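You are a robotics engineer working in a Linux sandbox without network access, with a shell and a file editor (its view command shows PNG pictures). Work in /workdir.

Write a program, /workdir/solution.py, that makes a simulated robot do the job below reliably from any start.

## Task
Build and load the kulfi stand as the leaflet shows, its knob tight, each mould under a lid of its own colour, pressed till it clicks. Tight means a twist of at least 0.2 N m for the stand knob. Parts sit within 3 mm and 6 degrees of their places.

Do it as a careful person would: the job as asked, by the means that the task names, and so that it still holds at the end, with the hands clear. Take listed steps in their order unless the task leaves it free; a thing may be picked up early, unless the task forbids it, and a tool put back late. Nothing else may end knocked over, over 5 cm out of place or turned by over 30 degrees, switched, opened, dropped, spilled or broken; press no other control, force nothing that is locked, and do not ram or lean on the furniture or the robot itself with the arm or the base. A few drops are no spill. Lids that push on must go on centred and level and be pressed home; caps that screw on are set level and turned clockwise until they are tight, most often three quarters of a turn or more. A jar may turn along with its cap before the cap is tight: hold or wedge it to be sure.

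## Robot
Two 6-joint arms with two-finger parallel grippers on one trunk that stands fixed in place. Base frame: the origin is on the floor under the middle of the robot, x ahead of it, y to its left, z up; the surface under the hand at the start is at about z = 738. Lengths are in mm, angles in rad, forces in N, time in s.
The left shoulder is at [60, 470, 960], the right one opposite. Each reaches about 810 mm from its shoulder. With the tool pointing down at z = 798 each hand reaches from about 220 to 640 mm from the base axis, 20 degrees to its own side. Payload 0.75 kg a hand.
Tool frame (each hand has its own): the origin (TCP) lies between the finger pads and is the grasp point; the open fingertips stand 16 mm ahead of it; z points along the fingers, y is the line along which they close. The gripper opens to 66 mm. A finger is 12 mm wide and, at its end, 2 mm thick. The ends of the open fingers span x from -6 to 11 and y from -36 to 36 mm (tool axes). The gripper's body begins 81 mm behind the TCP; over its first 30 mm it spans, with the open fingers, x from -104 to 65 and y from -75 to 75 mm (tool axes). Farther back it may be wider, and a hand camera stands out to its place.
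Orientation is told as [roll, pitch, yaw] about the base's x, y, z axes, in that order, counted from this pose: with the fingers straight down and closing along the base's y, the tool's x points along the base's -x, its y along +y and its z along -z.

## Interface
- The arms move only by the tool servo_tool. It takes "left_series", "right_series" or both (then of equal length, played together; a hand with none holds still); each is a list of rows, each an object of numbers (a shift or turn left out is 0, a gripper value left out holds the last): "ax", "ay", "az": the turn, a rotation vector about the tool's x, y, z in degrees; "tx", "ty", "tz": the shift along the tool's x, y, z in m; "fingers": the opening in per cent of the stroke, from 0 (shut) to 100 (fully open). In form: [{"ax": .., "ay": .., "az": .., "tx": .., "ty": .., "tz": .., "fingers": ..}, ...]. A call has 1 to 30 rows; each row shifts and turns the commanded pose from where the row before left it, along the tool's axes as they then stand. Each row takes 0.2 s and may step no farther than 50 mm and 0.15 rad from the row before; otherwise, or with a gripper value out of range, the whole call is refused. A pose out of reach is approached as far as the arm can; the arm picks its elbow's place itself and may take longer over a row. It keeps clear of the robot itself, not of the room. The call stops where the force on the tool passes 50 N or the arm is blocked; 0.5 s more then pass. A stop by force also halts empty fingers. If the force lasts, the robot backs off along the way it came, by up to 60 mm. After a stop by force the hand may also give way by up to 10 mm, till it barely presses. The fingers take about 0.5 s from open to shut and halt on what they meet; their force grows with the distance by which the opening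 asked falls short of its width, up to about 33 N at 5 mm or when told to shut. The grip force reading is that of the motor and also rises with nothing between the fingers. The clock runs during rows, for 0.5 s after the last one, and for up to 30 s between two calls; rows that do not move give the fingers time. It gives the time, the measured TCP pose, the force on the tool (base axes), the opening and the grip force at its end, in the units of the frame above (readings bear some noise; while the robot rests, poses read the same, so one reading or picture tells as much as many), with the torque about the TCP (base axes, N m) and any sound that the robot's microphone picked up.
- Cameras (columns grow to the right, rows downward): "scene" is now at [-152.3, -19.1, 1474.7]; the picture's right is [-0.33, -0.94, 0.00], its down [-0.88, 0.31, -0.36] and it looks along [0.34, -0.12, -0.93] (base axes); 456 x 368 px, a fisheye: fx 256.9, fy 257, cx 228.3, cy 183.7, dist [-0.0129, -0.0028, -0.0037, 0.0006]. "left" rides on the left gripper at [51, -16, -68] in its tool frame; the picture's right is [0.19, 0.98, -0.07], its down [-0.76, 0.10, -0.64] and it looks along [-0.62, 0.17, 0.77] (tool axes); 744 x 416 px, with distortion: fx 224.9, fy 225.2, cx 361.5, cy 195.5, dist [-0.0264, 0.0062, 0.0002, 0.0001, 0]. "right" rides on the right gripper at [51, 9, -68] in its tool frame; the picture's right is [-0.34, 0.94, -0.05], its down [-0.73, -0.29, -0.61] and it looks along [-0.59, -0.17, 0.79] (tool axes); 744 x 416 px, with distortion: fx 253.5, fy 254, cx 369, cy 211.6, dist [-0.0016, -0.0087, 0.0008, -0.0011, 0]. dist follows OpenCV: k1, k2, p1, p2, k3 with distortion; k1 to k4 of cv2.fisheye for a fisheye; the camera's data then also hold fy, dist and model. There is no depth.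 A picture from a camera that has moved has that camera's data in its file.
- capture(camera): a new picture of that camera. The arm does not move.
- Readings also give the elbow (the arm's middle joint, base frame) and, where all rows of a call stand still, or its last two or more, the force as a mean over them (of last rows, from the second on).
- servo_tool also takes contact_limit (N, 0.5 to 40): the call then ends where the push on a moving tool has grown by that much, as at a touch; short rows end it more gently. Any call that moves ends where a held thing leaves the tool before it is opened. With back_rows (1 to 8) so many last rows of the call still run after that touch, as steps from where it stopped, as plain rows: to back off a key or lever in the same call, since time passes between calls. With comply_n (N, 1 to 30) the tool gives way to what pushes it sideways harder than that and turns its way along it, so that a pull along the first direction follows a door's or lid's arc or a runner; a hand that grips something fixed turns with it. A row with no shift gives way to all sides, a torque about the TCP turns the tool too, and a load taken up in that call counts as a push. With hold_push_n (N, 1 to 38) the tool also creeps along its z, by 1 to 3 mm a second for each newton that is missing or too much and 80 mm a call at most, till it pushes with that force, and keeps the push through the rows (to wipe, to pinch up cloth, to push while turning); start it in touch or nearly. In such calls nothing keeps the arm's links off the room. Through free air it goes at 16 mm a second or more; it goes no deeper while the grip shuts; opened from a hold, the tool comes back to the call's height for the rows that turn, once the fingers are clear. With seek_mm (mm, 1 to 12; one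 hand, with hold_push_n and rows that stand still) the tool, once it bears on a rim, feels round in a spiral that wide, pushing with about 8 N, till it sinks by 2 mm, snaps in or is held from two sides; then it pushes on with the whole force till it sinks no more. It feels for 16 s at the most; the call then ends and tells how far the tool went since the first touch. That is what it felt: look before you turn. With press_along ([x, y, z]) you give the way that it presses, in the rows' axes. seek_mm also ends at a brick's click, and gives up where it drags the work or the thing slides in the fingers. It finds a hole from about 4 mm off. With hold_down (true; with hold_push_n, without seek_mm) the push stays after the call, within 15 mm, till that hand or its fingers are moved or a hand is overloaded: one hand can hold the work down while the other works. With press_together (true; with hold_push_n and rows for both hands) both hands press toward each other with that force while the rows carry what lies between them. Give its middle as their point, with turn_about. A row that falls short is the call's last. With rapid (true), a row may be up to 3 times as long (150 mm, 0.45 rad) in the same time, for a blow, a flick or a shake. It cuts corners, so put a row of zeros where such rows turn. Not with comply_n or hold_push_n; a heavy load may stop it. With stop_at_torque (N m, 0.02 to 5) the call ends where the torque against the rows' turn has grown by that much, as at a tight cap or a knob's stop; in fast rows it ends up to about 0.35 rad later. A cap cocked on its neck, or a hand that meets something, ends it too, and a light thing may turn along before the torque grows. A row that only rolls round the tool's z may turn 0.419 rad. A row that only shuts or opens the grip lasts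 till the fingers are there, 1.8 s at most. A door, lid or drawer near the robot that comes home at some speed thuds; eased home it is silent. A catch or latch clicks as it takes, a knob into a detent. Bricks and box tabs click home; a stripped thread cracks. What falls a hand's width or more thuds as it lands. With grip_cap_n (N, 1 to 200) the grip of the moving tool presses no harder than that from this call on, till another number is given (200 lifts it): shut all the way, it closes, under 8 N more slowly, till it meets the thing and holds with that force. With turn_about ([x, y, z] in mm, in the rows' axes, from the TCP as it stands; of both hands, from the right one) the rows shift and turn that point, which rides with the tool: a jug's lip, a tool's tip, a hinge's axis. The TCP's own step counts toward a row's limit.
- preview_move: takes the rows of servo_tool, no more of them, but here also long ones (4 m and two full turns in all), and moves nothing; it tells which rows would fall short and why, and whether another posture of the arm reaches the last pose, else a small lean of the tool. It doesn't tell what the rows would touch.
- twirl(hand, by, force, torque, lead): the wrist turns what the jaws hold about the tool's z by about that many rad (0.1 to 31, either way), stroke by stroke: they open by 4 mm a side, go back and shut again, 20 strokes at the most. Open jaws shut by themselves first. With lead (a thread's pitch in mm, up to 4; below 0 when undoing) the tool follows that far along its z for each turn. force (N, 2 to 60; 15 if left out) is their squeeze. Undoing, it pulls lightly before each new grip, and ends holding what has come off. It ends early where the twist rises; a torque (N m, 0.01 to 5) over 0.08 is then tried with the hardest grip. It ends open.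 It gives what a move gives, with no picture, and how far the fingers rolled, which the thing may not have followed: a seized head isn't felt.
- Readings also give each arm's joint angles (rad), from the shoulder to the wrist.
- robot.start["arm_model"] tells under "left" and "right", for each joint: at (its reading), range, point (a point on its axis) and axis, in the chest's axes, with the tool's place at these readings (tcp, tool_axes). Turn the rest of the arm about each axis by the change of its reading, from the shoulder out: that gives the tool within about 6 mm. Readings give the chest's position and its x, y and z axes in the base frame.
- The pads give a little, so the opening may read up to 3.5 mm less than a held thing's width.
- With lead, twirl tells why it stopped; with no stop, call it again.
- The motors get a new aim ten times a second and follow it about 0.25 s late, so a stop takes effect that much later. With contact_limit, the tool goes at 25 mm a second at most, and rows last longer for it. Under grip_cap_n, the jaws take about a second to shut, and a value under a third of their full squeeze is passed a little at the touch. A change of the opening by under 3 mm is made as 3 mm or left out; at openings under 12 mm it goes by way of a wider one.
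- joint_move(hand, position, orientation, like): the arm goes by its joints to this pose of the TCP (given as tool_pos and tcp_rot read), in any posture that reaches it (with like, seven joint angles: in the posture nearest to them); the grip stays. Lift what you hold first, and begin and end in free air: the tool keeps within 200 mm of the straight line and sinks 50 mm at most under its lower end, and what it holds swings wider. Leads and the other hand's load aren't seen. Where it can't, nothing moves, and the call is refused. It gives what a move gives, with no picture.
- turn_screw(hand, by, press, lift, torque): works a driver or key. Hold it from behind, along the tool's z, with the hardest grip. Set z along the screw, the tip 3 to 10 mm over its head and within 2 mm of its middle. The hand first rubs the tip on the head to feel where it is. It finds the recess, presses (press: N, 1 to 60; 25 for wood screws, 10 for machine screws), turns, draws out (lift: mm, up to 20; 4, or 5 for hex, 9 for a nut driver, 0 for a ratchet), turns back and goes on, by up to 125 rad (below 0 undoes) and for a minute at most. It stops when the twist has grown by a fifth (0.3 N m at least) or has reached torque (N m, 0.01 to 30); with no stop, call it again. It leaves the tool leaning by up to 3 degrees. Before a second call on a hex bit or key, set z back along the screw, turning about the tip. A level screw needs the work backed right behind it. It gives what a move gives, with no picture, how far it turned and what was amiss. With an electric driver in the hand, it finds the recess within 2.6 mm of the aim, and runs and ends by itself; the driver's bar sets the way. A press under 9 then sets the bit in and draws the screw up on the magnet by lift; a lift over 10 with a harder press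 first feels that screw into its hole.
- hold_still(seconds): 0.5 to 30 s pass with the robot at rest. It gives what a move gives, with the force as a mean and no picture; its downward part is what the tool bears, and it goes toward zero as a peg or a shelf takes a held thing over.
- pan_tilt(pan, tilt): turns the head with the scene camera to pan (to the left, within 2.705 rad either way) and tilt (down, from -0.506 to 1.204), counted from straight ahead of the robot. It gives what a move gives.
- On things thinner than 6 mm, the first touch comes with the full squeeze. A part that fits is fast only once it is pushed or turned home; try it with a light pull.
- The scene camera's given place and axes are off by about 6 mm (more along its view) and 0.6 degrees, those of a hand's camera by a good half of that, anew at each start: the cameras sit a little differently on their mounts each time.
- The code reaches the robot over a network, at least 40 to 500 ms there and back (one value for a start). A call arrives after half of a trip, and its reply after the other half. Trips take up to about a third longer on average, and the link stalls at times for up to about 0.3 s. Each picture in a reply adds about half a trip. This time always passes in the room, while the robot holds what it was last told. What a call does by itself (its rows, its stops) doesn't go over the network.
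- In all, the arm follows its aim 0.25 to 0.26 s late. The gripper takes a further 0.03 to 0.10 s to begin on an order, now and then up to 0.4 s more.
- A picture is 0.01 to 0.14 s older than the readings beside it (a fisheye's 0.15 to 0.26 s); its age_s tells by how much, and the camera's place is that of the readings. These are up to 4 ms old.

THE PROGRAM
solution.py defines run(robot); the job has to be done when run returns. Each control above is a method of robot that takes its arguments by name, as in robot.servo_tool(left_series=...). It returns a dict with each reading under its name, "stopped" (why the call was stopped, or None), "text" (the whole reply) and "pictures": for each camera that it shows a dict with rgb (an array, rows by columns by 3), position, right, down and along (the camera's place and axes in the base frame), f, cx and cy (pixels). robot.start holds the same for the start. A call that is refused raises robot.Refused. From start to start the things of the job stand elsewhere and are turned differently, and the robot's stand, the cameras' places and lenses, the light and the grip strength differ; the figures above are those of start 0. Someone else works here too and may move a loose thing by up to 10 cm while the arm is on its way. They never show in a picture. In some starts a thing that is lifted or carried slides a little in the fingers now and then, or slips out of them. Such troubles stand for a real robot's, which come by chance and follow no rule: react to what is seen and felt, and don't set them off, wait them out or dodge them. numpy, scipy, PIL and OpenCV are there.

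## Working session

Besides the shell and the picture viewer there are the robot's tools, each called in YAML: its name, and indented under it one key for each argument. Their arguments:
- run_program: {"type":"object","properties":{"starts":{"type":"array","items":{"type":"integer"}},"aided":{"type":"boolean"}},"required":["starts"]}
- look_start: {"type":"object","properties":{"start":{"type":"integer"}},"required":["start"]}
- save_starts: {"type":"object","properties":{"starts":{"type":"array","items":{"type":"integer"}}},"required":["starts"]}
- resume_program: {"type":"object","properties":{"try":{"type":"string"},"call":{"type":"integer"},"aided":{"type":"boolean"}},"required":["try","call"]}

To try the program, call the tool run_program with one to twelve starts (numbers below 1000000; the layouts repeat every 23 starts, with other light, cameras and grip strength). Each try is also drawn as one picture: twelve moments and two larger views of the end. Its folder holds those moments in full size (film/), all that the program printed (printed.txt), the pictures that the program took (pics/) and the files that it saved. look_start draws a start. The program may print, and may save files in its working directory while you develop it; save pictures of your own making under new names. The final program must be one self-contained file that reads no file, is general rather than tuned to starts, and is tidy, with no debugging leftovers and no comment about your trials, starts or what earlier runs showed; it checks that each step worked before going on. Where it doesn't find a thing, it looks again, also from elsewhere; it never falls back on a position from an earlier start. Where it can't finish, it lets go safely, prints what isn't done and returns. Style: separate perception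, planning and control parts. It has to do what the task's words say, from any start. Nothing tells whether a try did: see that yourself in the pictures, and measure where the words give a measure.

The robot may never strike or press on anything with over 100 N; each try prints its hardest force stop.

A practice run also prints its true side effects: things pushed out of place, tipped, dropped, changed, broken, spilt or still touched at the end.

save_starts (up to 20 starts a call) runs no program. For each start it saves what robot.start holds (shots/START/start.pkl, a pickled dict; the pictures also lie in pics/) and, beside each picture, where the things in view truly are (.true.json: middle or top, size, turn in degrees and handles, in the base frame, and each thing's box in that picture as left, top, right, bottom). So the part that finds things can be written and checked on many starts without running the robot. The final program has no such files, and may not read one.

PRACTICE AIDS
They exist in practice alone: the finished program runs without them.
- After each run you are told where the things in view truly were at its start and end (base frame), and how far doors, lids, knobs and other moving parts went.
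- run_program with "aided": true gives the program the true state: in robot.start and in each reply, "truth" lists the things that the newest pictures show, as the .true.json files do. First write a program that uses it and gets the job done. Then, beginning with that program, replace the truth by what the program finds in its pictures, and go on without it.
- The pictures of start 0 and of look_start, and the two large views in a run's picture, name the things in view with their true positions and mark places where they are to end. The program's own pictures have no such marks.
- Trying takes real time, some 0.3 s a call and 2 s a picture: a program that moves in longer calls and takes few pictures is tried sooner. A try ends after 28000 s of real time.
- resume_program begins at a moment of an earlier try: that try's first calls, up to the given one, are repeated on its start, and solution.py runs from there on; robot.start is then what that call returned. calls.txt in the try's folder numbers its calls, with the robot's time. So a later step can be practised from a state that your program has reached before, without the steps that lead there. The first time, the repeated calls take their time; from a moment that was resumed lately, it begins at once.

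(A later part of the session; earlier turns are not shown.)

```bash
cd /workdir && cat dev/dbg.py; cat mk.sh; grep -n "" runs/052_start186/out.txt | sed -n 1,20p | cut -c1-200; wc runs/052_start186/out.txt
```

```text
import pickle,time,traceback,sys
np.set_printoptions(suppress=True,linewidth=220,precision=2)
OUT=open('out.txt','w');VIEWS=[];TRUTH=[None];T0=time.time()
def log(*a): print(*a,file=OUT,flush=True)
cn=dict(yell='yellow',mang='yellow',pink='pink',rose='pink',gree='green',pist='green')
def dots(im,view,shape,pose,u,col,k=1,r=10,cover=()):
    o=outline(view,shape,pose,u,cover);px=view.project(pose.at(o.points))
    for p in px[o.exposed&view.visible(px)]: cv2.circle(im,tuple((((p+.5)*k-.5)*16).clip(-1e5,1e5).astype(int).tolist()),r,col,-1,cv2.LINE_AA,4)
class Spy:
    def __init__(s,r): s.r=r;s.start=r.start;s.Refused=r.Refused;s.n=0;s.pic=None
    def __getattr__(s,k):
        def f(**a):
            x=getattr(s.r,k)(**a);s.n+=1;SPY[0]=s
            if x.get('truth'): TRUTH[0]=x['truth']
            s.t=x.get('time',getattr(s,'t',0))
            if k=='capture': s.pic=x['pictures'][a['camera']]
            extra=[l for l in x['text'].split('\n') if l and not l.startswith(('time','left_','right_','chest','head','left j','right j')) and 'stops so far' not in l]
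            if extra and k!='capture': log('   #%d %s: %s'%(s.n,k,' / '.join(extra)[:400]))
            return x
        return f
SPY=[None]
_look=Arm.look
def look(s):
    v=_look(s);v.n=SPY[0].n;v.rec=dict(n=v.n,hand=s.name,pic=dict(SPY[0].pic,rgb=cv2.imencode('.png',SPY[0].pic['rgb'])[1]),gap=s.gap(),fits=[],truth=TRUTH[0]);VIEWS.append(v.rec);return v
Arm.look=look
_fit=fit
def fit(views,shape,pose,scale,*a,**k):
    f=_fit(views,shape,pose,scale,*a,**k)
    if hasattr(views[-1],'rec'):
        fr=sys._getframe(1)
        while fr.f_code.co_name[0]=='<': fr=fr.f_back
        p=fr.f_locals.get('thing') or fr.f_locals.get('part');n=(p.kind.name,p.colour) if isinstance(p,Part) else None
        log('  fit',fr.f_code.co_name,p,[v.n for v in views if hasattr(v,'n')],'sup %.2f seen %.2f'%(f.support,f.seen),'p',f.pose.p.round(1),'d',(f.pose.p-pose.p).round(1),'ax',(f.pose.R[:2,2]/DEG).round(1))
        for v in views:
            if hasattr(v,'rec'): v.rec['fits']+=[((q.kind.name,q.colour),scale,tuple(f.pose@p.pose.inverse()@q.pose),f.support) for q in p.parts] if isinstance(p,Stand) else [(n,scale,tuple(f.pose),f.support)]
    return f
_settle=Arm.settle
def settle(s,goal,point,*a,**k):
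    n=SPY[0].n;r=_settle(s,goal,point,*a,**k);log('  settle #%d tries'%SPY[0].n,SPY[0].n-n,s.pose().at(point)-goal.at(point),'trim',(s.trim*1e3).round(0));return r
Arm.settle=settle
def dump(job):
    pickle.dump((VIEWS,{a.name:{k:(tuple(v) if isinstance(v,Pose) else v) for k,v in a.model.__dict__.items()} for a in job.bench.arms}),open('views.pkl','wb'))
def truth_of(part):
    c=[t for t in TRUTH[0] if t['name'].endswith(part.kind.name) and cn.get(t['name'][:4])==part.colour]
    return min(c,key=lambda t:length(np.array(t['centre'])-part.pose.p)) if c else None
import io,base64
STATE=None
class Pk(pickle.Pickler):
    def persistent_id(s,o):
        if isinstance(o,Spy): return 'robot'
        if isinstance(o,Kind): return o.name.upper()
        if isinstance(o,type) and globals().get(o.__name__) is o and o.__module__==__name__: return o.__name__
class Un(pickle.Unpickler):
    def persistent_load(s,k): return SPY[0] if k=='robot' else globals()[k]
def checkpoint(job,name,**extra):
    for a in job.bench.arms: a.reading={k:v for k,v in a.reading.items() if k not in('pictures','truth')}
    b=io.BytesIO();Pk(b).dump((job,extra));pickle.dump((SPY[0].n,b.getvalue()),open('ck_%s.pkl'%name,'wb'));log('CK',name,SPY[0].n,'t=%.0f'%(time.time()-T0))
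def begin(robot):
    SPY[0]=Spy(robot)
    if STATE is None: return Job(SPY[0]),{}
    SPY[0].n=STATE[0];return Un(io.BytesIO(base64.b64decode(STATE[1]))).load()
def brief(arm):
    return '#%d %s'%(SPY[0].n,(arm.load_pose().p if arm.load else arm.pose().p).round(1))+' gap %.1f M %.2f Fz %.0f'%(arm.gap(),arm.torque(),arm.reading[arm.name+'_contact_force'][2])
def traced(name):
    f=globals()[name]
    def g(arm,*a,**k):
        n=SPY[0].n
        try: return f(arm,*a,**k)
        finally: log(' ',name,arm.name[0],'%d calls'%(SPY[0].n-n),brief(arm),*['to %s'%x.p.round(1) for x in a if isinstance(x,Pose) and name!='take'],*(['lean %.0f'%(np.arccos(-arm.pose().R[2,2])/DEG),'T',tshort(a[0])] if name=='take' else []))
    globals()[name]=g
def tshort(part):
    t=TRUTH[0] and truth_of(part);return t and (t['centre'],t['tilt'],t['foot_top_z'][0])
for _n in 'take drag enter lower screw tighten regrip press straighten start_thread stroke'.split(): traced(_n)
_sink=Arm.sink
def sink(s,d):
    _sink(s,d)
    if d>0 or d==-10: log('   peck' if d>0 else '   pull',brief(s))
Arm.sink=sink
_print=print
def print(*a,**k):
    if 'file' in k: _print(*a,**k)
    else: log('!!!! #%d'%SPY[0].n,*a);_print('#%d'%SPY[0].n,str(a[0])[:110])
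_persist=Job.persist
def persist(s,seat):
    k=len(s.bench.stand.parts);checkpoint(s,str(k));log('=====',k,seat.part,'t=%.0f'%SPY[0].t);_persist(s,seat);log('  done',tshort(seat.part),tshort(s.bench.part(BASE)))
    if k>=LAST: raise Trouble('enough')
Job.persist=persist
LAST=99
def seats(s):
    b=s.bench;M=b.stand.parts
    while len(M)<16:
        k=len(M)-1
        if k<3: yield Seat(b.part((TUBE,DISC,KNOB)[k]),M[0]);continue
        if not hasattr(s,'holes'): b.locate(b.stand);s.holes=loading_holes(b.part(DISC),b.left.model)
        yield Seat(s.handiest(MOULD,b.order[k-3]),b.part(DISC),s.holes[k-3]) if k<9 else Seat(s.handiest(LID,M[k-5].colour),M[k-5])
Job.seats=seats
def run(robot):
    job,X=begin(robot);SPY[0].t=0
    try:
        if STATE is None: job.bench.survey();log(job.bench.order,'scale %.3f'%job.bench.stand.scale)
        for seat in job.seats(): job.persist(seat)
        print('ALL DONE')
    except Trouble as e: print('STOP %s'%e)
    except Exception: log(traceback.format_exc());print('CRASH')
    try: job.withdraw()
    except Exception: log(traceback.format_exc())
    log('END t=%.0f real %.0f'%(SPY[0].t,time.time()-T0));dump(job)
_push=Arm.push
def push(s,f,place):
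    _push(s,f,place)
    if f!=5: log('   push',brief(s),'drift',(s.load_pose().p-place.p).round(1))
Arm.push=push
#!/bin/bash
cd /workdir; cat src/*.py "$@" > solution.py
if [ -n "$CK" ]; then python - "$CK" >> solution.py <<'P'
import sys,base64,pickle
n,b=pickle.load(open(sys.argv[1],'rb'));print('STATE=(%d,%r)'%(n,base64.b64encode(b)));print('resume at call',n,file=sys.stderr)
P
fi
1:('yellow', 'pink', 'green', 'yellow', 'pink', 'green') scale 1.045
2:CK 1 58 t=92
3:===== 1 tube t=113
4:  fit recognise stand [63, 66] sup 0.97 seen 0.81 p [515.8  35.7 735.5] d [ 0.1 -0.   0.6] ax [-0.   0.1]
5:  fit recognise stand [63, 66] sup 0.98 seen 0.81 p [515.8  35.7 735.5] d [ 0.1 -0.1  0.6] ax [-0.   0.1]
6:  fit recognise stand [63, 66] sup 0.97 seen 0.81 p [515.8  35.7 735.5] d [ 0.1 -0.   0.5] ax [-0.   0.1]
7:  fit recognise stand [69] sup 0.96 seen 0.86 p [515.6  35.2 734.8] d [-0.2 -0.5 -0.7] ax [-0.  0.]
8:  fit recognise stand [63, 66, 69] sup 0.97 seen 0.83 p [515.6  35.6 735.5] d [-0.   0.4  0.7] ax [-0.   0.1]
9:  settle #72 tries 2 [0.37 0.19 0.85] trim [ 0. -3.  1. -2.  1. -0.]
10:  take l 5 calls #74 [515.6  35.6 735.5] gap 7.5 M -0.04 Fz 3 lean 20 T None
11:  drag l 4 calls #78 [311.4  26.4 731.2] gap 7.5 M -0.06 Fz -15 to [315.   25.  735.5]
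12:  fit recognise stand [85, 88] sup 0.95 seen 0.82 p [312.9  25.5 734.9] d [-0.4 -0.7 -0.5] ax [ 0.1 -0.1]
13:  fit recognise stand [85, 88] sup 0.95 seen 0.82 p [312.9  25.5 734.9] d [-0.4 -0.7 -0.6] ax [ 0.1 -0.1]
14:  fit recognise stand [85, 88] sup 0.97 seen 0.80 p [312.9  25.5 734.9] d [-0.4 -0.7 -0.6] ax [ 0.1 -0.1]
15:  fit recognise tube [93, 96] sup 0.94 seen 1.00 p [ 444.2 -335.3  743.4] d [-0.1 -0.3 -0.1] ax [ 0.2 -0.2]
16:  fit recognise tube [93, 96] sup 0.20 seen 0.98 p [ 517.9 -271.7  746.8] d [-1.4 -1.7  3.3] ax [ 0.3 -0.1]
17:  fit recognise tube [93, 96] sup 0.23 seen 0.63 p [ 546.1 -286.5  745.7] d [1.8 1.  2.2] ax [ 0.3 -0.1]
18:  fit recognise tube [99] sup 0.96 seen 1.00 p [ 443.7 -335.3  744.3] d [-0.5  0.1  0.9] ax [-0.1 -0.1]
19:  fit recognise tube [93, 96, 99] sup 0.94 seen 1.00 p [ 444.2 -335.2  743.3] d [ 0.6  0.7 -1. ] ax [-0.2 -0.1]
20:  settle #104 tries 4 [ 0.05 -1.28 -0.38] trim [-0.  3. -1.  1.  7. -2.]
  197  3469 17487 runs/052_start186/out.txt
```

```bash
cd /workdir && sed -n '/===== 4/,$p' runs/052_start186/out.txt | cut -c1-190 | grep -v "sup 0.[0-4]"; cat runs/052_start186/printed.txt | head -30; ls runs/052_start186
```

```text
===== 4 yellow mould t=638
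  fit recognise yellow mould [281, 284] sup 0.88 seen 1.00 p [599.8 334.2 741.8] d [ 0.1  2.3 -0.1] ax [ 0.1 -0.5]
  fit recognise yellow mould [287] sup 0.82 seen 1.00 p [599.5 334.2 743.5] d [-1.7 -1.3  1.7] ax [ 0.1 -0.4]
  fit recognise yellow mould [281, 284, 287] sup 0.87 seen 1.00 p [600.  334.3 742. ] d [-0.8 -0.6 -1.5] ax [ 0.  -0.5]
  settle #292 tries 4 [0.27 0.11 0.67] trim [-0.  1. -1. -2.  2.  0.]
  take l 7 calls #294 [600.  334.3 742. ] gap 39.0 M -0.00 Fz 5 lean 5 T None
  fit find_hold yellow mould [297] sup 0.63 seen 0.76 p [367.1  42.7 808.9] d [-2.   0.3 -4.4] ax [ 3.7 -1.2]
  fit recognise stand [297] sup 0.90 seen 0.60 p [312.   22.3 734.8] d [ 0.2 -0.1  0. ] ax [0.1 0.1]
  settle #298 tries 1 [ 1.2  -1.48  5.23] trim [0. 0. 0. 0. 0. 0.]
  lower l 5 calls #303 [371.2  41.7 739. ] gap 39.0 M 0.01 Fz 5 to [370.2  41.4 745.2]
!!!! #303 Fitting the yellow mould: nothing bears the yellow mould.
  fit recognise stand [308, 311] sup 0.80 seen 0.78 p [312.1  21.5 735.2] d [ 0.1 -0.9  0.4] ax [0.1 0.1]
  fit recognise stand [308, 311] sup 0.80 seen 0.78 p [312.1  21.5 735.2] d [ 0.1 -0.9  0.4] ax [0.1 0.1]
  fit recognise stand [308, 311] sup 0.79 seen 0.78 p [312.1  21.5 735.2] d [0.1 1.1 0.4] ax [0.1 0.1]
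  fit find_hold yellow mould [316] sup 0.62 seen 0.74 p [370.4  41.8 815.1] d [-0.1 -0.3  0.1] ax [-0.  -0.1]
  fit recognise stand [316] sup 0.89 seen 0.63 p [312.1  22.4 735.2] d [0.  0.9 0. ] ax [0.1 0.2]
  settle #318 tries 2 [ 0.87 -1.22  4.62] trim [ 1.  0.  0. -3.  3.  1.]
  lower l 5 calls #323 [370.9  42.  739.9] gap 39.0 M -0.06 Fz 5 to [370.3  41.6 745.6]
!!!! #323 Fitting the yellow mould: nothing bears the yellow mould.
  fit recognise stand [334, 337] sup 0.84 seen 0.79 p [311.8  22.3 734.5] d [-0.4 -0.  -0.6] ax [-0.   0.2]
  fit recognise stand [334, 337] sup 0.84 seen 0.79 p [311.8  22.3 734.5] d [-2.4 -0.  -0.6] ax [-0.   0.2]
  fit recognise stand [334, 337] sup 0.84 seen 0.79 p [311.8  22.3 734.5] d [ 1.6 -2.  -0.6] ax [-0.   0.2]
  fit recognise yellow mould [340, 343] sup 0.91 seen 1.00 p [297.1 238.4 732.4] d [ 1.1 -1.6 -2.5] ax [-0.   0.4]
  fit recognise yellow mould [346] sup 0.94 seen 1.00 p [297.8 237.9 732.9] d [ 0.7 -0.5  0.5] ax [-0.7  0.7]
  fit recognise yellow mould [340, 343, 346] sup 0.88 seen 1.00 p [297.6 237.7 732.9] d [-0.2 -0.1  0. ] ax [-0.5  0.9]
  settle #350 tries 3 [0.45 0.01 0.23] trim [-1.  4.  5. -2.  1.  0.]
  take l 6 calls #352 [297.6 237.7 732.9] gap 39.8 M -0.01 Fz 5 lean 0 T None
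  fit find_hold yellow mould [355] sup 0.50 seen 0.88 p [365.4  41.2 807.8] d [-4.9 -0.7 -6.1] ax [5.7 0.7]
  fit recognise stand [355] sup 0.91 seen 0.63 p [312.   22.4 734.5] d [0.2 0.1 0. ] ax [0.1 0.1]
  settle #357 tries 2 [ 0.33 -0.42  3.84] trim [ 1. -1.  3.  2. -2. -2.]
  lower l 5 calls #362 [371.9  42.2 738.3] gap 39.8 M -0.05 Fz 3 to [370.1  41.6 745. ]
!!!! #362 Fitting the yellow mould: nothing bears the yellow mould.
  fit recognise stand [368, 371] sup 0.77 seen 0.76 p [311.8  22.1 735.1] d [-0.1 -0.3  0.6] ax [0.1 0.1]
  fit recognise stand [368, 371] sup 0.77 seen 0.76 p [311.8  22.1 735.1] d [-0.1 -0.3  0.6] ax [0.1 0.1]
  fit recognise stand [368, 371] sup 0.77 seen 0.76 p [311.8  22.1 735.1] d [-0.1 -0.3  0.6] ax [0.1 0.1]
  fit find_hold yellow mould [376] sup 0.51 seen 0.86 p [369.4  43.1 813. ] d [-1.1  1.  -1. ] ax [ 1.8 -1.3]
  fit recognise stand [376] sup 0.88 seen 0.68 p [312.3  22.6 735.1] d [0.5 0.5 0. ] ax [0.1 0.1]
  settle #377 tries 1 [ 0.75 -1.52  5.32] trim [0. 0. 0. 0. 0. 0.]
  lower l 5 calls #382 [371.9  42.3 738.6] gap 39.8 M 0.01 Fz 4 to [370.4  42.1 745.5]
!!!! #382 Fitting the yellow mould: nothing bears the yellow mould.
  fit recognise stand [393, 396] sup 0.88 seen 0.82 p [311.9  22.3 733.7] d [-0.4 -0.3 -1.4] ax [-0.1  0.2]
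  fit recognise stand [393, 396] sup 0.88 seen 0.82 p [311.9  22.3 733.7] d [ 2.1 -0.3 -1.4] ax [-0.1  0.2]
  fit recognise stand [393, 396] sup 0.88 seen 0.82 p [311.9  22.3 733.7] d [-0.4 -0.3 -1.4] ax [-0.1  0.2]
  fit recognise yellow mould [399, 402] sup 0.88 seen 1.00 p [340.9 281.  739.9] d [ 3.4  1.  -8.2] ax [-8.3 56.1]
  fit recognise yellow mould [399, 402] sup 0.85 seen 1.00 p [339.2 280.8 743.7] d [ 9.2  0.8 -4.3] ax [-6.1 56.9]
  fit recognise yellow mould [399, 402] sup 0.88 seen 1.00 p [341.  281.  739.8] d [-4.   1.  -8.3] ax [-8.5 56. ]
  fit recognise yellow mould [399, 402] sup 0.82 seen 1.00 p [339.2 280.8 743.6] d [ 9.2  0.8 -4.5] ax [-6.1 56.9]
!!!! #402 Fitting the yellow mould: the left hand has no free way.
  fit recognise stand [406, 409] sup 0.79 seen 0.74 p [311.8  23.  734.8] d [-0.2  0.7  1.1] ax [-0.1  0.1]
  fit recognise stand [406, 409] sup 0.80 seen 0.74 p [311.8  23.  734.8] d [-0.2  0.7  1.1] ax [-0.1  0.1]
  fit recognise stand [406, 409] sup 0.79 seen 0.74 p [311.8  23.  734.8] d [-2.2  0.7  1.1] ax [-0.1  0.1]
  fit recognise yellow mould [412, 415] sup 0.81 seen 0.98 p [339.6 280.4 742.8] d [-1.4 -0.6  2.9] ax [-8.3 56.1]
!!!! #415 Fitting the yellow mould: the left hand has no free way.
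  fit recognise stand [418, 421] sup 0.88 seen 0.79 p [311.7  22.6 734.3] d [-0.  -0.5 -0.5] ax [-0.1  0.2]
  fit recognise stand [418, 421] sup 0.88 seen 0.79 p [311.7  22.6 734.3] d [ 2.5 -0.5 -0.5] ax [-0.1  0.2]
  fit recognise stand [418, 421] sup 0.88 seen 0.79 p [311.7  22.6 734.4] d [-0.   1.5 -0.5] ax [-0.1  0.2]
  fit recognise yellow mould [424, 427] sup 0.81 seen 1.00 p [340.1 280.4 740. ] d [ 0.6 -0.1 -2.8] ax [-8.7 55.7]
!!!! #427 Fitting the yellow mould: the left hand has no free way.
  fit recognise stand [431, 434] sup 0.81 seen 0.72 p [311.5  23.1 734.9] d [-0.2  0.5  0.5] ax [-0.1  0.1]
  fit recognise stand [431, 434] sup 0.81 seen 0.72 p [311.5  23.1 734.9] d [-0.2  0.5  0.5] ax [-0.1  0.1]
  fit recognise stand [431, 434] sup 0.81 seen 0.72 p [311.5  23.1 734.9] d [-2.2  0.5  0.5] ax [-0.1  0.1]
  fit recognise yellow mould [437, 440] sup 0.80 seen 0.92 p [339.7 280.4 741. ] d [-0.4  0.   1. ] ax [-8.6 55.8]
!!!! #440 Fitting the yellow mould: the left hand has no free way.
  fit recognise stand [443, 446] sup 0.86 seen 0.81 p [311.9  22.2 734.1] d [ 0.4  1.1 -0.8] ax [-0.1  0.2]
  fit recognise stand [443, 446] sup 0.86 seen 0.81 p [311.9  22.2 734.1] d [ 2.4  1.1 -0.8] ax [-0.1  0.2]
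  fit recognise stand [443, 446] sup 0.86 seen 0.81 p [311.9  22.2 734.1] d [-1.6  1.1 -0.8] ax [-0.1  0.2]
  fit recognise yellow mould [449, 452] sup 0.84 seen 1.00 p [340.6 280.4 739.3] d [ 0.9  0.1 -1.7] ax [-8.8 55.7]
  fit recognise yellow mould [449, 452] sup 0.50 seen 1.00 p [340.1 284.6 739.6] d [  2.9 -25.8  -1.4] ax [-9.2 55.3]
!!!! #452 Fitting the yellow mould: the left hand has no free way.
  fit recognise stand [456, 459] sup 0.86 seen 0.72 p [311.8  22.6 734. ] d [-0.1  0.4 -0.1] ax [-0.1  0.1]
  fit recognise stand [456, 459] sup 0.86 seen 0.72 p [311.8  22.6 734. ] d [-2.1  0.4 -0.1] ax [-0.1  0.1]
  fit recognise stand [456, 459] sup 0.86 seen 0.73 p [311.8  22.6 734. ] d [-0.   0.4 -0.1] ax [-0.1  0.1]
  fit recognise yellow mould [462, 465] sup 0.85 seen 0.93 p [339.3 280.  742.3] d [-1.3 -0.4  3. ] ax [-8.1 56.2]
!!!! #465 Fitting the yellow mould: the left hand has no free way.
!!!! #465 STOP the yellow mould could not be fitted
END t=1122 real 938
#303 Fitting the yellow mould: nothing bears the yellow mould.
#323 Fitting the yellow mould: nothing bears the yellow mould.
#362 Fitting the yellow mould: nothing bears the yellow mould.
#382 Fitting the yellow mould: nothing bears the yellow mould.
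#402 Fitting the yellow mould: the left hand has no free way.
#415 Fitting the yellow mould: the left hand has no free way.
#427 Fitting the yellow mould: the left hand has no free way.
#440 Fitting the yellow mould: the left hand has no free way.
#452 Fitting the yellow mould: the left hand has no free way.
#465 Fitting the yellow mould: the left hand has no free way.
#465 STOP the yellow mould could not be fitted
calls.txt
ck_1.pkl
ck_2.pkl
ck_3.pkl
ck_4.pkl
film
film.png
out.txt
pics
printed.txt
solution.py
views.pkl
```

```bash
cd /workdir && sed -n '21,/===== 4/p' runs/052_start186/out.txt | cut -c1-170 | grep -v "sup 0.[0-4]" | grep -v settle
```

```text
  take r 7 calls #106 [ 444.2 -335.2  743.3] gap 20.0 M 0.00 Fz 5 lean 0 T None
  fit find_hold tube [109] sup 0.90 seen 0.73 p [312.3  24.1 839.2] d [-0.6 -0.3  1.1] ax [-0.3 -0.1]
  fit recognise stand [109] sup 0.91 seen 0.68 p [312.7  26.  734.9] d [-0.2  0.5  0. ] ax [0.  0.1]
   peck #114 [308.5  28.7 819.5] gap 20.0 M 0.01 Fz 6
   peck #117 [311.9  24.2 812.8] gap 20.0 M 0.02 Fz 0
  enter r 8 calls #117 [311.9  24.2 812.8] gap 20.0 M 0.02 Fz 0 to [312.7  26.  817.8]
  lower r 6 calls #123 [312.   25.2 746.7] gap 19.8 M -0.03 Fz 12 to [311.9  24.2 746. ]
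  fit recognise stand [128] sup 0.93 seen 0.73 p [312.8  25.4 734.9] d [ 0.  -0.5  0. ] ax [-0.  0.]
  fit recognise tube [128] sup 1.00 seen 0.77 p [312.1  25.  746.9] d [ 0.  -0.4  2.5] ax [-0.3 -0.4]
  done None None
CK 2 128 t=212
===== 2 disc t=296
  fit recognise disc [131, 134] sup 0.99 seen 0.90 p [ 580.6 -257.5  743.5] d [0.4 0.3 0.3] ax [-0.   0.1]
  fit recognise disc [131, 134] sup 0.99 seen 0.90 p [ 580.6 -257.5  743.5] d [0.4 0.3 0.3] ax [-0.   0.1]
  fit recognise disc [131, 134] sup 0.99 seen 0.90 p [ 580.6 -257.5  743.5] d [0.4 0.3 0.3] ax [-0.   0.1]
  fit recognise disc [137] sup 0.99 seen 0.86 p [ 580.7 -257.6  742.6] d [ 0.1 -0.  -1. ] ax [0. 0.]
  fit recognise disc [131, 134, 137] sup 0.99 seen 0.89 p [ 580.5 -257.6  743.3] d [-0.1 -0.   0.8] ax [0. 0.]
  take r 5 calls #142 [ 580.5 -257.6  743.3] gap 22.6 M 0.05 Fz 7 lean 0 T None
  fit find_hold disc [145] sup 0.78 seen 0.60 p [ 443.5 -104.1  839.1] d [-0.2  0.3 -0.3] ax [-0.1 -0.2]
  fit recognise stand [145] sup 0.89 seen 0.73 p [314.   24.7 734.9] d [-1.3  1.7  0. ] ax [ 0.4 -0.3]
   peck #150 [309.7  27.2 818.1] gap 22.6 M 0.03 Fz 4
   peck #156 [311.8  23.5 809.9] gap 22.6 M 0.01 Fz 2
  enter r 9 calls #156 [311.8  23.5 809.9] gap 22.6 M 0.01 Fz 2 to [314.   24.7 817.8]
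  lower r 3 calls #159 [312.1  25.2 789.5] gap 22.6 M 0.01 Fz 14 to [311.8  23.5 789. ]
  fit recognise stand [164] sup 0.88 seen 0.05 p [322.2  31.2 734.9] d [ 0.7 -3.4  0. ] ax [ 0. -0.]
  fit recognise disc [164] sup 0.93 seen 0.85 p [312.3  24.3 789.7] d [-0.3  0.3  1. ] ax [ 0.1 -0.1]
  done None None
CK 3 164 t=282
===== 3 knob t=382
  fit recognise knob [167, 170] sup 0.87 seen 1.00 p [ 471.6 -238.8  742.7] d [0.1 0.1 0.1] ax [-0.  0.]
  fit recognise knob [173] sup 0.97 seen 1.00 p [ 471.5 -239.   742.7] d [-0.  -0.2  0. ] ax [0. 0.]
  fit recognise knob [167, 170, 173] sup 0.92 seen 1.00 p [ 471.5 -238.9  742.8] d [-0.   0.1  0.1] ax [0.  0.1]
  take r 5 calls #178 [ 471.5 -238.9  742.8] gap 26.0 M 0.03 Fz 4 lean 0 T None
  fit find_hold knob [182] sup 1.00 seen 0.58 p [313.7  22.5 838.9] d [ 0.1 -0.5  0.1] ax [-0.1  0.3]
  fit recognise stand [182] sup 0.87 seen 0.67 p [311.9  24.4 734.9] d [-0.4  0.1  0. ] ax [0.1 0. ]
   peck #184 [312.6  20.2 817.7] gap 26.0 M -0.01 Fz 5
   peck #188 [311.   24.1 814. ] gap 26.0 M 0.02 Fz 7
  enter r 6 calls #188 [311.   24.1 814. ] gap 26.0 M 0.02 Fz 7 to [311.9  24.4 817.8]
  lower r 1 calls #189 [311.2  24.1 814.1] gap 26.0 M 0.02 Fz 2 to [311.   24.1 812.8]
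  stroke r 3 calls #192 [312.   21.7 813.2] gap 26.0 M 0.02 Fz 0
   pull #194 [311.2  19.9 813.8] gap 26.0 M -0.01 Fz -13
   peck #195 [311.6  21.1 813.2] gap 26.0 M -0.07 Fz 3
  start_thread r 6 calls #195 [311.6  21.1 813.2] gap 26.0 M -0.07 Fz 3
  regrip r 6 calls #201 [311.6  21.9 811.2] gap 26.0 M 0.07 Fz 4
  stroke r 3 calls #204 [310.9  19.5 810.1] gap 26.0 M 0.04 Fz 6
  regrip r 6 calls #210 [311.7  21.2 810.7] gap 26.3 M 0.04 Fz 1
  stroke r 3 calls #213 [310.8  21.4 810. ] gap 26.0 M 0.00 Fz -5
  regrip r 6 calls #219 [311.7  21.9 810.1] gap 26.3 M 0.02 Fz 1
  stroke r 3 calls #222 [310.7  22.  808.9] gap 26.3 M 0.03 Fz -1
  regrip r 6 calls #228 [312.2  23.  812. ] gap 26.3 M 0.06 Fz -0
  stroke r 3 calls #231 [310.6  22.3 811.6] gap 26.0 M 0.02 Fz -2
  regrip r 6 calls #237 [311.3  22.6 807.7] gap 26.3 M -0.03 Fz 2
  stroke r 3 calls #240 [310.1  22.2 807. ] gap 26.3 M 0.02 Fz 0
  regrip r 6 calls #246 [311.2  21.8 807.9] gap 26.3 M 0.03 Fz -0
  stroke r 3 calls #249 [309.9  21.7 807.1] gap 26.3 M 0.04 Fz 2
  regrip r 6 calls #255 [310.9  21.7 807.3] gap 26.5 M 0.05 Fz 0
   #258 servo_tool: stopped in row 10 (right hand): the torque grew by the amount asked; the commanded pose is now the measured one
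  stroke r 3 calls #258 [311.3  19.8 806.5] gap 26.5 M -0.28 Fz -1
   push #260 [311.6  19.7 806.6] gap 26.5 M -0.11 Fz -3 drift [ 0.2  0.2 -0.1]
   push #261 [311.7  19.8 806.5] gap 26.5 M -0.07 Fz 3 drift [ 0.3  0.2 -0.2]
   push #262 [311.6  19.8 806.5] gap 26.5 M -0.09 Fz 9 drift [ 0.2  0.3 -0.2]
   push #263 [311.6  19.9 806.5] gap 26.5 M -0.09 Fz 9 drift [ 0.2  0.3 -0.2]
   push #265 [311.6  19.9 806.4] gap 26.5 M 0.32 Fz 12 drift [ 0.2  0.3 -0.3]
  tighten r 8 calls #266 [311.4  19.8 806.5] gap 26.5 M 0.47 Fz 6
  screw r 71 calls #266 [311.4  19.8 806.5] gap 26.5 M 0.47 Fz 6
  done None None
  fit recognise stand [275, 278] sup 0.83 seen 0.70 p [311.8  22.5 734.8] d [-0.2  0.1 -0.1] ax [-0.1  0.1]
  fit recognise stand [275, 278] sup 0.83 seen 0.70 p [311.8  22.5 734.8] d [-0.2  0.6 -0.1] ax [-0.1  0.1]
  fit recognise stand [275, 278] sup 0.83 seen 0.70 p [311.8  22.5 734.8] d [-0.2  0.6 -0.1] ax [-0.1  0.1]
CK 4 278 t=567
===== 4 yellow mould t=638
```

```bash
cd /workdir && cat dev/show.py; python dev/show.py runs/052_start186 700 2 297 297r 355 355r; cat src/c_parts.py | sed -n 1,217p
```

```text
from common import *
def load(run,only=None):
    R,M=pickle.load(open(glob.glob(f'/workdir/runs/{run}/views.pkl')[0],'rb'));models={}
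    for h,d in M.items():
        m=ArmModel.__new__(ArmModel);m.__dict__.update(d);m.given_mount=Pose(*m.given_mount);models[h]=m
    V={}
    for r in R:
        if only and r['n'] not in only: continue
        if r['pic']['rgb'].ndim<3: r['pic']['rgb']=cv2.imdecode(r['pic']['rgb'],1)
        v=models[r['hand']].view(r['pic'],r['gap']);v.rec=r;V[r['n']]=v
    return V,models
def part_of(f): return Part(globals()[f[0][0].upper()],f[0][1],f[1],Pose(*f[2]))
def crop(v,p,size,draw=True,more=()):
    px=v.project(p.pose.at(p.surface()));lo=(px.min(0)-8).clip(0,[700,380]);hi=(px.max(0)+8).clip(40,[744,416]);k=size/(hi-lo).max()
    lo=lo.astype(int);hi=hi.astype(int);im=cv2.resize(v.rgb.astype(np.uint8),None,fx=k,fy=k,interpolation=cv2.INTER_CUBIC)
    if draw:
        for q in (p,*more): dots(im,v,q.edges,q.pose,q.scale,(0,255,255) if q.colour else (255,0,0),k,14)
    a,b=(lo*k).astype(int),(hi*k).astype(int);im=im[a[1]:b[1],a[0]:b[0]].copy();cv2.putText(im,str(v.rec['n']),(2,12),0,.45,(255,255,0));return im
if __name__=='__main__':
    V,M=load(sys.argv[1],[int(n.strip('rf')) for n in sys.argv[4:]]);ims=[]
    for n in sys.argv[4:]:
        v=V[int(n.strip('rf'))];F=v.rec['fits']
        if 'f' in n or not F:
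            im=v.rgb.astype(np.uint8)
            if 'r' not in n:
                for f in F:
                    if f[0]: p=part_of(f);dots(im,v,p.edges,p.pose,p.scale,(0,255,255) if f[3]>.6 else (255,0,0),1,12)
            cv2.putText(im,n,(2,12),0,.45,(255,255,0));ims.append(im if 'f' in n else cv2.resize(im,None,fx=int(sys.argv[2])/744,fy=int(sys.argv[2])/744))
        else: ims.append(crop(v,part_of(max(F[::-1],key=lambda f:f[3]>.3)),int(sys.argv[2]),'r' not in n))
    save(ims,int(sys.argv[3]))
# ----------------------------------------------------------------------------------------------
# Perception: the parts
# ----------------------------------------------------------------------------------------------

TABLE_TINT = (1.0, 0.97, 0.92)

# Hue in degrees, how far it spreads, the least saturation, and the share of white in a mould's filling.
HUES = {"yellow": (44, 14, 0.32, 0.55), "pink": (338, 22, 0.14, 0.87), "green": (102, 32, 0.16, 0.62)}

HOLE_RING = 58.6
HOLE_PLACES = HOLE_RING * heading(np.arange(6) * np.pi / 3)


def cone(low_radius, low, high_radius, high, channel, count=32):
    """The silhouette of a cone or cylinder."""
    slope = (high_radius - low_radius) / (high - low)
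    return [Ring(high_radius, high, channel, -1, slope, count=count),
            Ring(low_radius, low, channel, 1, slope, count=count),
            Flank(low_radius, low, high_radius, high, channel, 1 + int(count * (high - low) / high_radius / 9))]


# profile: (radius, height) from the foot up; body: the cone that shows from afar; focus: height of
# the edges that place it best; grip: (radius, height) where the pads take it; wobble: how far it may
# lean as it stands; size_doubt: how far its edges may belie its size; edges: what shows from near by,
# with "own" for the part's colour.
Kind = namedtuple("Kind", "name profile body focus grip wobble size_doubt edges")
BASE = Kind("base", [(81, 0), (81, 9), (3.7, 9), (3.7, 79.3)], (81, 0, 81, 7), 9, (3.7, 58), 0.001, 0.005,
            [Ring(81, 8.8, "any", -1, count=96)])
TUBE = Kind("tube", [(10.3, 0), (10.3, 42.4)], (10.3, 0, 10.3, 42), 42, (10.3, 28), 0.005, 0.02,
            cone(10.3, 0, 10.3, 42.2, "any", 24) + [Ring(10.3, 42.2, "light", 1, count=24), Ring(4, 42.4, "dark", count=24)])
DISC = Kind("disc", [(81, 0), (81, 3.5), (11.3, 3.5), (11.3, 17)], None, 3.5, (11.3, 9), 0.002, 0.001,
            [Ring(81, 3.5, "light", count=64)]
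            + [Ring(15.7, 3.5, "dark", middle=place[:2], count=20) for place in HOLE_PLACES])
KNOB = Kind("knob", [(8.3, 0), (8.3, 8), (13, 12.5), (13, 24.6)], (12, 6, 13, 24.5), 18, (12.8, 17.5), 0.005, 0.02,
            [Ring(12.6, 23.4, "dark", -1)] + cone(13, 12.1, 13.1, 22.2, "dark")[1:])
MOULD = Kind("mould", [(8.8, 0), (12.5, 30), (16, 60), (20, 91.7)], (12.5, 30, 19.5, 92), 91, (18.5, 80), 0.01, 0.02,
             [Ring(18.4, 91.3, "own fill", 1), Ring(20, 91.2, "own", -1, 0.12), Flank(13.4, 35, 20.3, 91, "own", 8)])
LID = Kind("lid", [(22.7, 0), (22.7, 11), (6.3, 11), (6.3, 20.3)], (22.7, 0, 22.7, 11), 5, (6.3, 15), 0.2, 0.02,
           cone(22.2, 0, 22.5, 10.2, "own hue"))
CUP = MOULD._replace(name="cup", profile=[(17, 0), (17, 30)])      # in which a mould waits

# A part that has fallen over. tilts: the degrees at which it may lie, the likeliest first;
# grips: where it can be taken; edges: its silhouette.
Fallen = namedtuple("Fallen", "tilts grips edges")
FALLEN = {
    "tube": Fallen([90], [TUBE.grip], cone(10.3, 0, 10.3, 42.2, "any", 24)),
    "disc": Fallen([12], [DISC.grip], DISC.edges),
    "knob": Fallen([85], [KNOB.grip], cone(13, 12.1, 13, 23.4, "dark") + cone(8.3, 0, 8.3, 8, "dark", 24)[1:]),
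    "mould": Fallen([83, 100, 117, 66, 49, 134], [(15.4, 55), MOULD.grip, (13, 35)], cone(8.8, 0, 20.2, 91.2, "own hue")),
    "lid": Fallen([30, 58], [(22.5, 5.5)], LID.edges),
}


class Part:
    """One part of the kit and where it is believed to be; its origin is the middle of its foot."""

    def __init__(self, kind, colour=None, scale=1.06, pose=upright(np.zeros(3))):
        self.kind, self.colour, self.scale, self.pose = kind, colour, scale, pose
        self.grip = kind.grip

    def __str__(self):
        return f"{self.colour or ''} {self.kind.name}".strip()

    @property
    def has_fallen(self):
        return self.pose.R[2, 2] < 0.8

    @property
    def edges(self):
        return [edge._replace(channel=edge.channel.replace("own", self.colour or ""))
                for edge in (FALLEN[self.kind.name] if self.has_fallen else self.kind).edges]

    @property
    def wobble(self):
        return 0.2 if self.has_fallen else self.kind.wobble

    @property
    def slack(self):
        """Pixels by which its edges may miss their places; the knob is fluted."""
        return 1.3 if self.kind is KNOB else 0.9

    @property
    def height(self):
        return self.kind.profile[-1][1] * self.scale

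    @property
    def radius(self):
        return max(self.kind.profile)[0] * self.scale

    def at(self, height):
        """The point on the part's axis at a height of its profile."""
        return self.pose.at(height * self.scale * UP)

    def surface(self):
        """Points on the part's surface, in its own frame."""
        around = heading(np.arange(24) * np.pi / 12)
        return self.scale * np.concatenate([around * radius + UP * z for radius, z in self.kind.profile])

    def resting(self, place, axes):
        """The pose in which the part, turned to some axes, rests on a place."""
        return Pose(place - level(axes[:, 2]) * self.height / 2 - (self.surface() @ axes[2]).min() * UP, axes)

    def hides(self, points, eye):
        """Which of the points the part hides from an eye."""
        rays, size = unit(eye - points), np.hypot(self.radius, self.height / 2)
        distances = np.sum((self.pose.at(self.height / 2 * UP) - points) * rays, axis=1)[:, None] + np.arange(-size, size, 2.5)
        along = self.pose.local(points[:, None] + rays[:, None] * np.maximum(distances, 4)[..., None]) / self.scale
        radii, heights = np.transpose(self.kind.profile)
        return (length(along[..., :2]) < np.interp(along[..., 2], heights, radii + 1.5, 0, 0)).any(axis=1)


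class Stand:
    """The base with all that is mounted on it, seen and moved as one."""

    kind, wobble = DISC, DISC.wobble

    def __init__(self, base):
        self.parts, self.scale, self.radius = [base], base.scale, base.radius

    def __str__(self):
        return "stand"

    @property
    def pose(self):
        return self.parts[0].pose

    @pose.setter
    def pose(self, pose):
        before, after = (upright(end.p, bearing(end.R[:, 0])) for end in (self.pose, pose))
        for part in self.parts:
            part.pose = after @ before.inverse() @ part.pose

    @property
    def slack(self):
        return min(0.8 + 0.1 * len(self.parts), 2.0)

    @property
    def edges(self):
        """The rings of its parts, less those that a later part covers."""
        rings = []
        for part in self.parts:
            place = self.pose.inverse() @ part.pose
            place = Pose(place.p / self.scale, place.R)
            rings = [ring for ring in rings if length(place.p[:2] - ring.middle) + ring.radius > part.radius / self.scale + 4]
            for ring in (edge for edge in part.edges if isinstance(edge, Ring)):
                *middle, z = place.at([*ring.middle, ring.z])
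                rings.append(ring._replace(middle=middle, z=z))
        return rings


def table_places(height, step):
    """A grid over the part of the table on which things may stand."""
    return np.stack(np.meshgrid(np.arange(240, 730, step), np.arange(-470, 590, step), height), -1).reshape(-1, 3)


def ramp(value, low, high):
    return np.clip((value - low) / (high - low), 0, 1)


def paints(balanced):
    """For each colour, how much each pixel of a white-balanced image looks like it."""
    hue, saturation, _ = np.moveaxis(cv2.cvtColor(balanced, cv2.COLOR_RGB2HSV), -1, 0)
    return {colour: ramp(abs(wrap(hue - middle, 360)), spread + 10, spread) * ramp(saturation / least, 0.7, 1.3)
            for colour, (middle, spread, least, _) in HUES.items()}


def bright_shade(shades):
    """The typical colour of the brighter half of some pixels."""
    shades = shades[shades.sum(axis=-1) > 0]
    return np.median(shades[shades.sum(axis=1) >= np.median(shades.sum(axis=1))], axis=0)


def paint_masks(view, table):
    """Adds to a view of the whole table, as channels, which pixels may belong to which part."""
    relative = view.rgb / bright_shade(sample(view.rgb, view.project(table_places(table, 10.0))))
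    balanced = relative * np.float32(TABLE_TINT)
    for colour, paint in paints(balanced).items():
        view.masks[colour + " paint"] = paint
        view.masks[colour + " pale"] = paint * ramp(balanced.min(axis=2) / HUES[colour][3], 0.65, 1.0)
    _, saturation, value = np.moveaxis(cv2.cvtColor(balanced, cv2.COLOR_RGB2HSV), -1, 0)
    view.masks["tube"] = 2 * value
    view.masks["base"] = ramp(length(relative - 1), 0.1, 0.45)
    view.masks["knob"] = ramp(value, 0.52, 0.36) * ramp(saturation, 0.5, 0.3)


def spot(view, part, table, count=1):
    """The likeliest places of a part in a view of the whole table."""
    places = table_places(table + 5, 4.0)
    if part.kind is DISC:
        return best_first(match for yaw in np.arange(5) * 12 * DEG
                          for match in search([view], part.edges, about(2, yaw), part.scale, places, blur=0.9))[:1]
    shape = cone(*part.kind.body, part.colour + " paint" if part.colour else part.kind.name, 24)
    if part.kind is MOULD:
        shape.append(Ring(18, 91, part.colour + " pale", count=40))
    return search([view], shape, np.eye(3), part.scale, places, count, blur=1.2, hidden=0.1)


def blank_out(view, part, grow=1):
    view.clear[view.hull(part.pose.at(part.surface()), grow)] = 0


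def spot_kit(view, table):
    """All parts, roughly placed. Each one that is found is blanked out before the next is sought."""
    paint_masks(view, table)
    disc = Part(DISC)
    pose = spot(view, disc, table)[0].pose
    scale = max(np.arange(0.92, 1.2, 0.02), key=lambda scale: search(
        [view], disc.edges, pose.R, scale, pose.p + level_grid(8, 2), blur=0.9)[0].score)
    parts = []
    for kind in (DISC, MOULD, LID, BASE, KNOB, TUBE):
        for colour in COLOURS if kind in (MOULD, LID) else [None]:
            for match in spot(view, Part(kind, colour, scale), table, 2 if colour else 1):
                parts.append(Part(kind, colour, scale, match.pose))
                blank_out(view, parts[-1])
    return parts

Traceback (most recent call last):
  File "/workdir/dev/show.py", line 20, in <module>
    V,M=load(sys.argv[1],[int(n.strip('rf')) for n in sys.argv[4:]]);ims=[]
        ~~~~^^^^^^^^^^^^^^^^^^^^^^^^^^^^^^^^^^^^^^^^^^^^^^^^^^^^^^^^
  File "/workdir/dev/show.py", line 3, in load
    R,M=pickle.load(open(glob.glob(f'/workdir/runs/{run}/views.pkl')[0],'rb'));models={}
                         ~~~~~~~~~~~~~~~~~~~~~~~~~~~~~~~~~~~~~~~~~~~^^^
IndexError: list index out of range
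```

View /workdir/v/a.png

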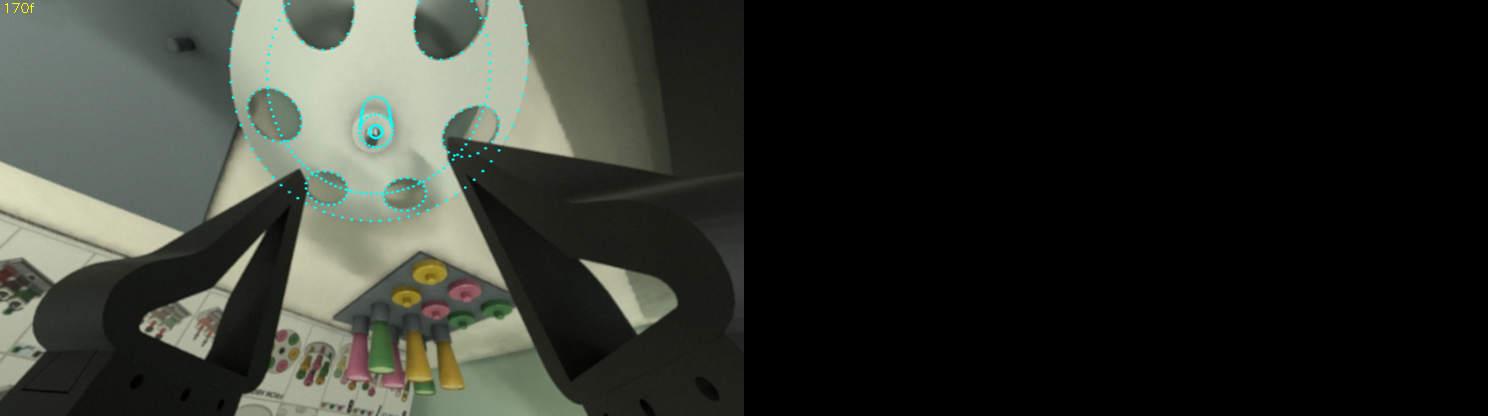

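```bash
cd /workdir && python dev/show.py 052_start186 600 2 297 297r 355 355r
```

```text
(no output)
```

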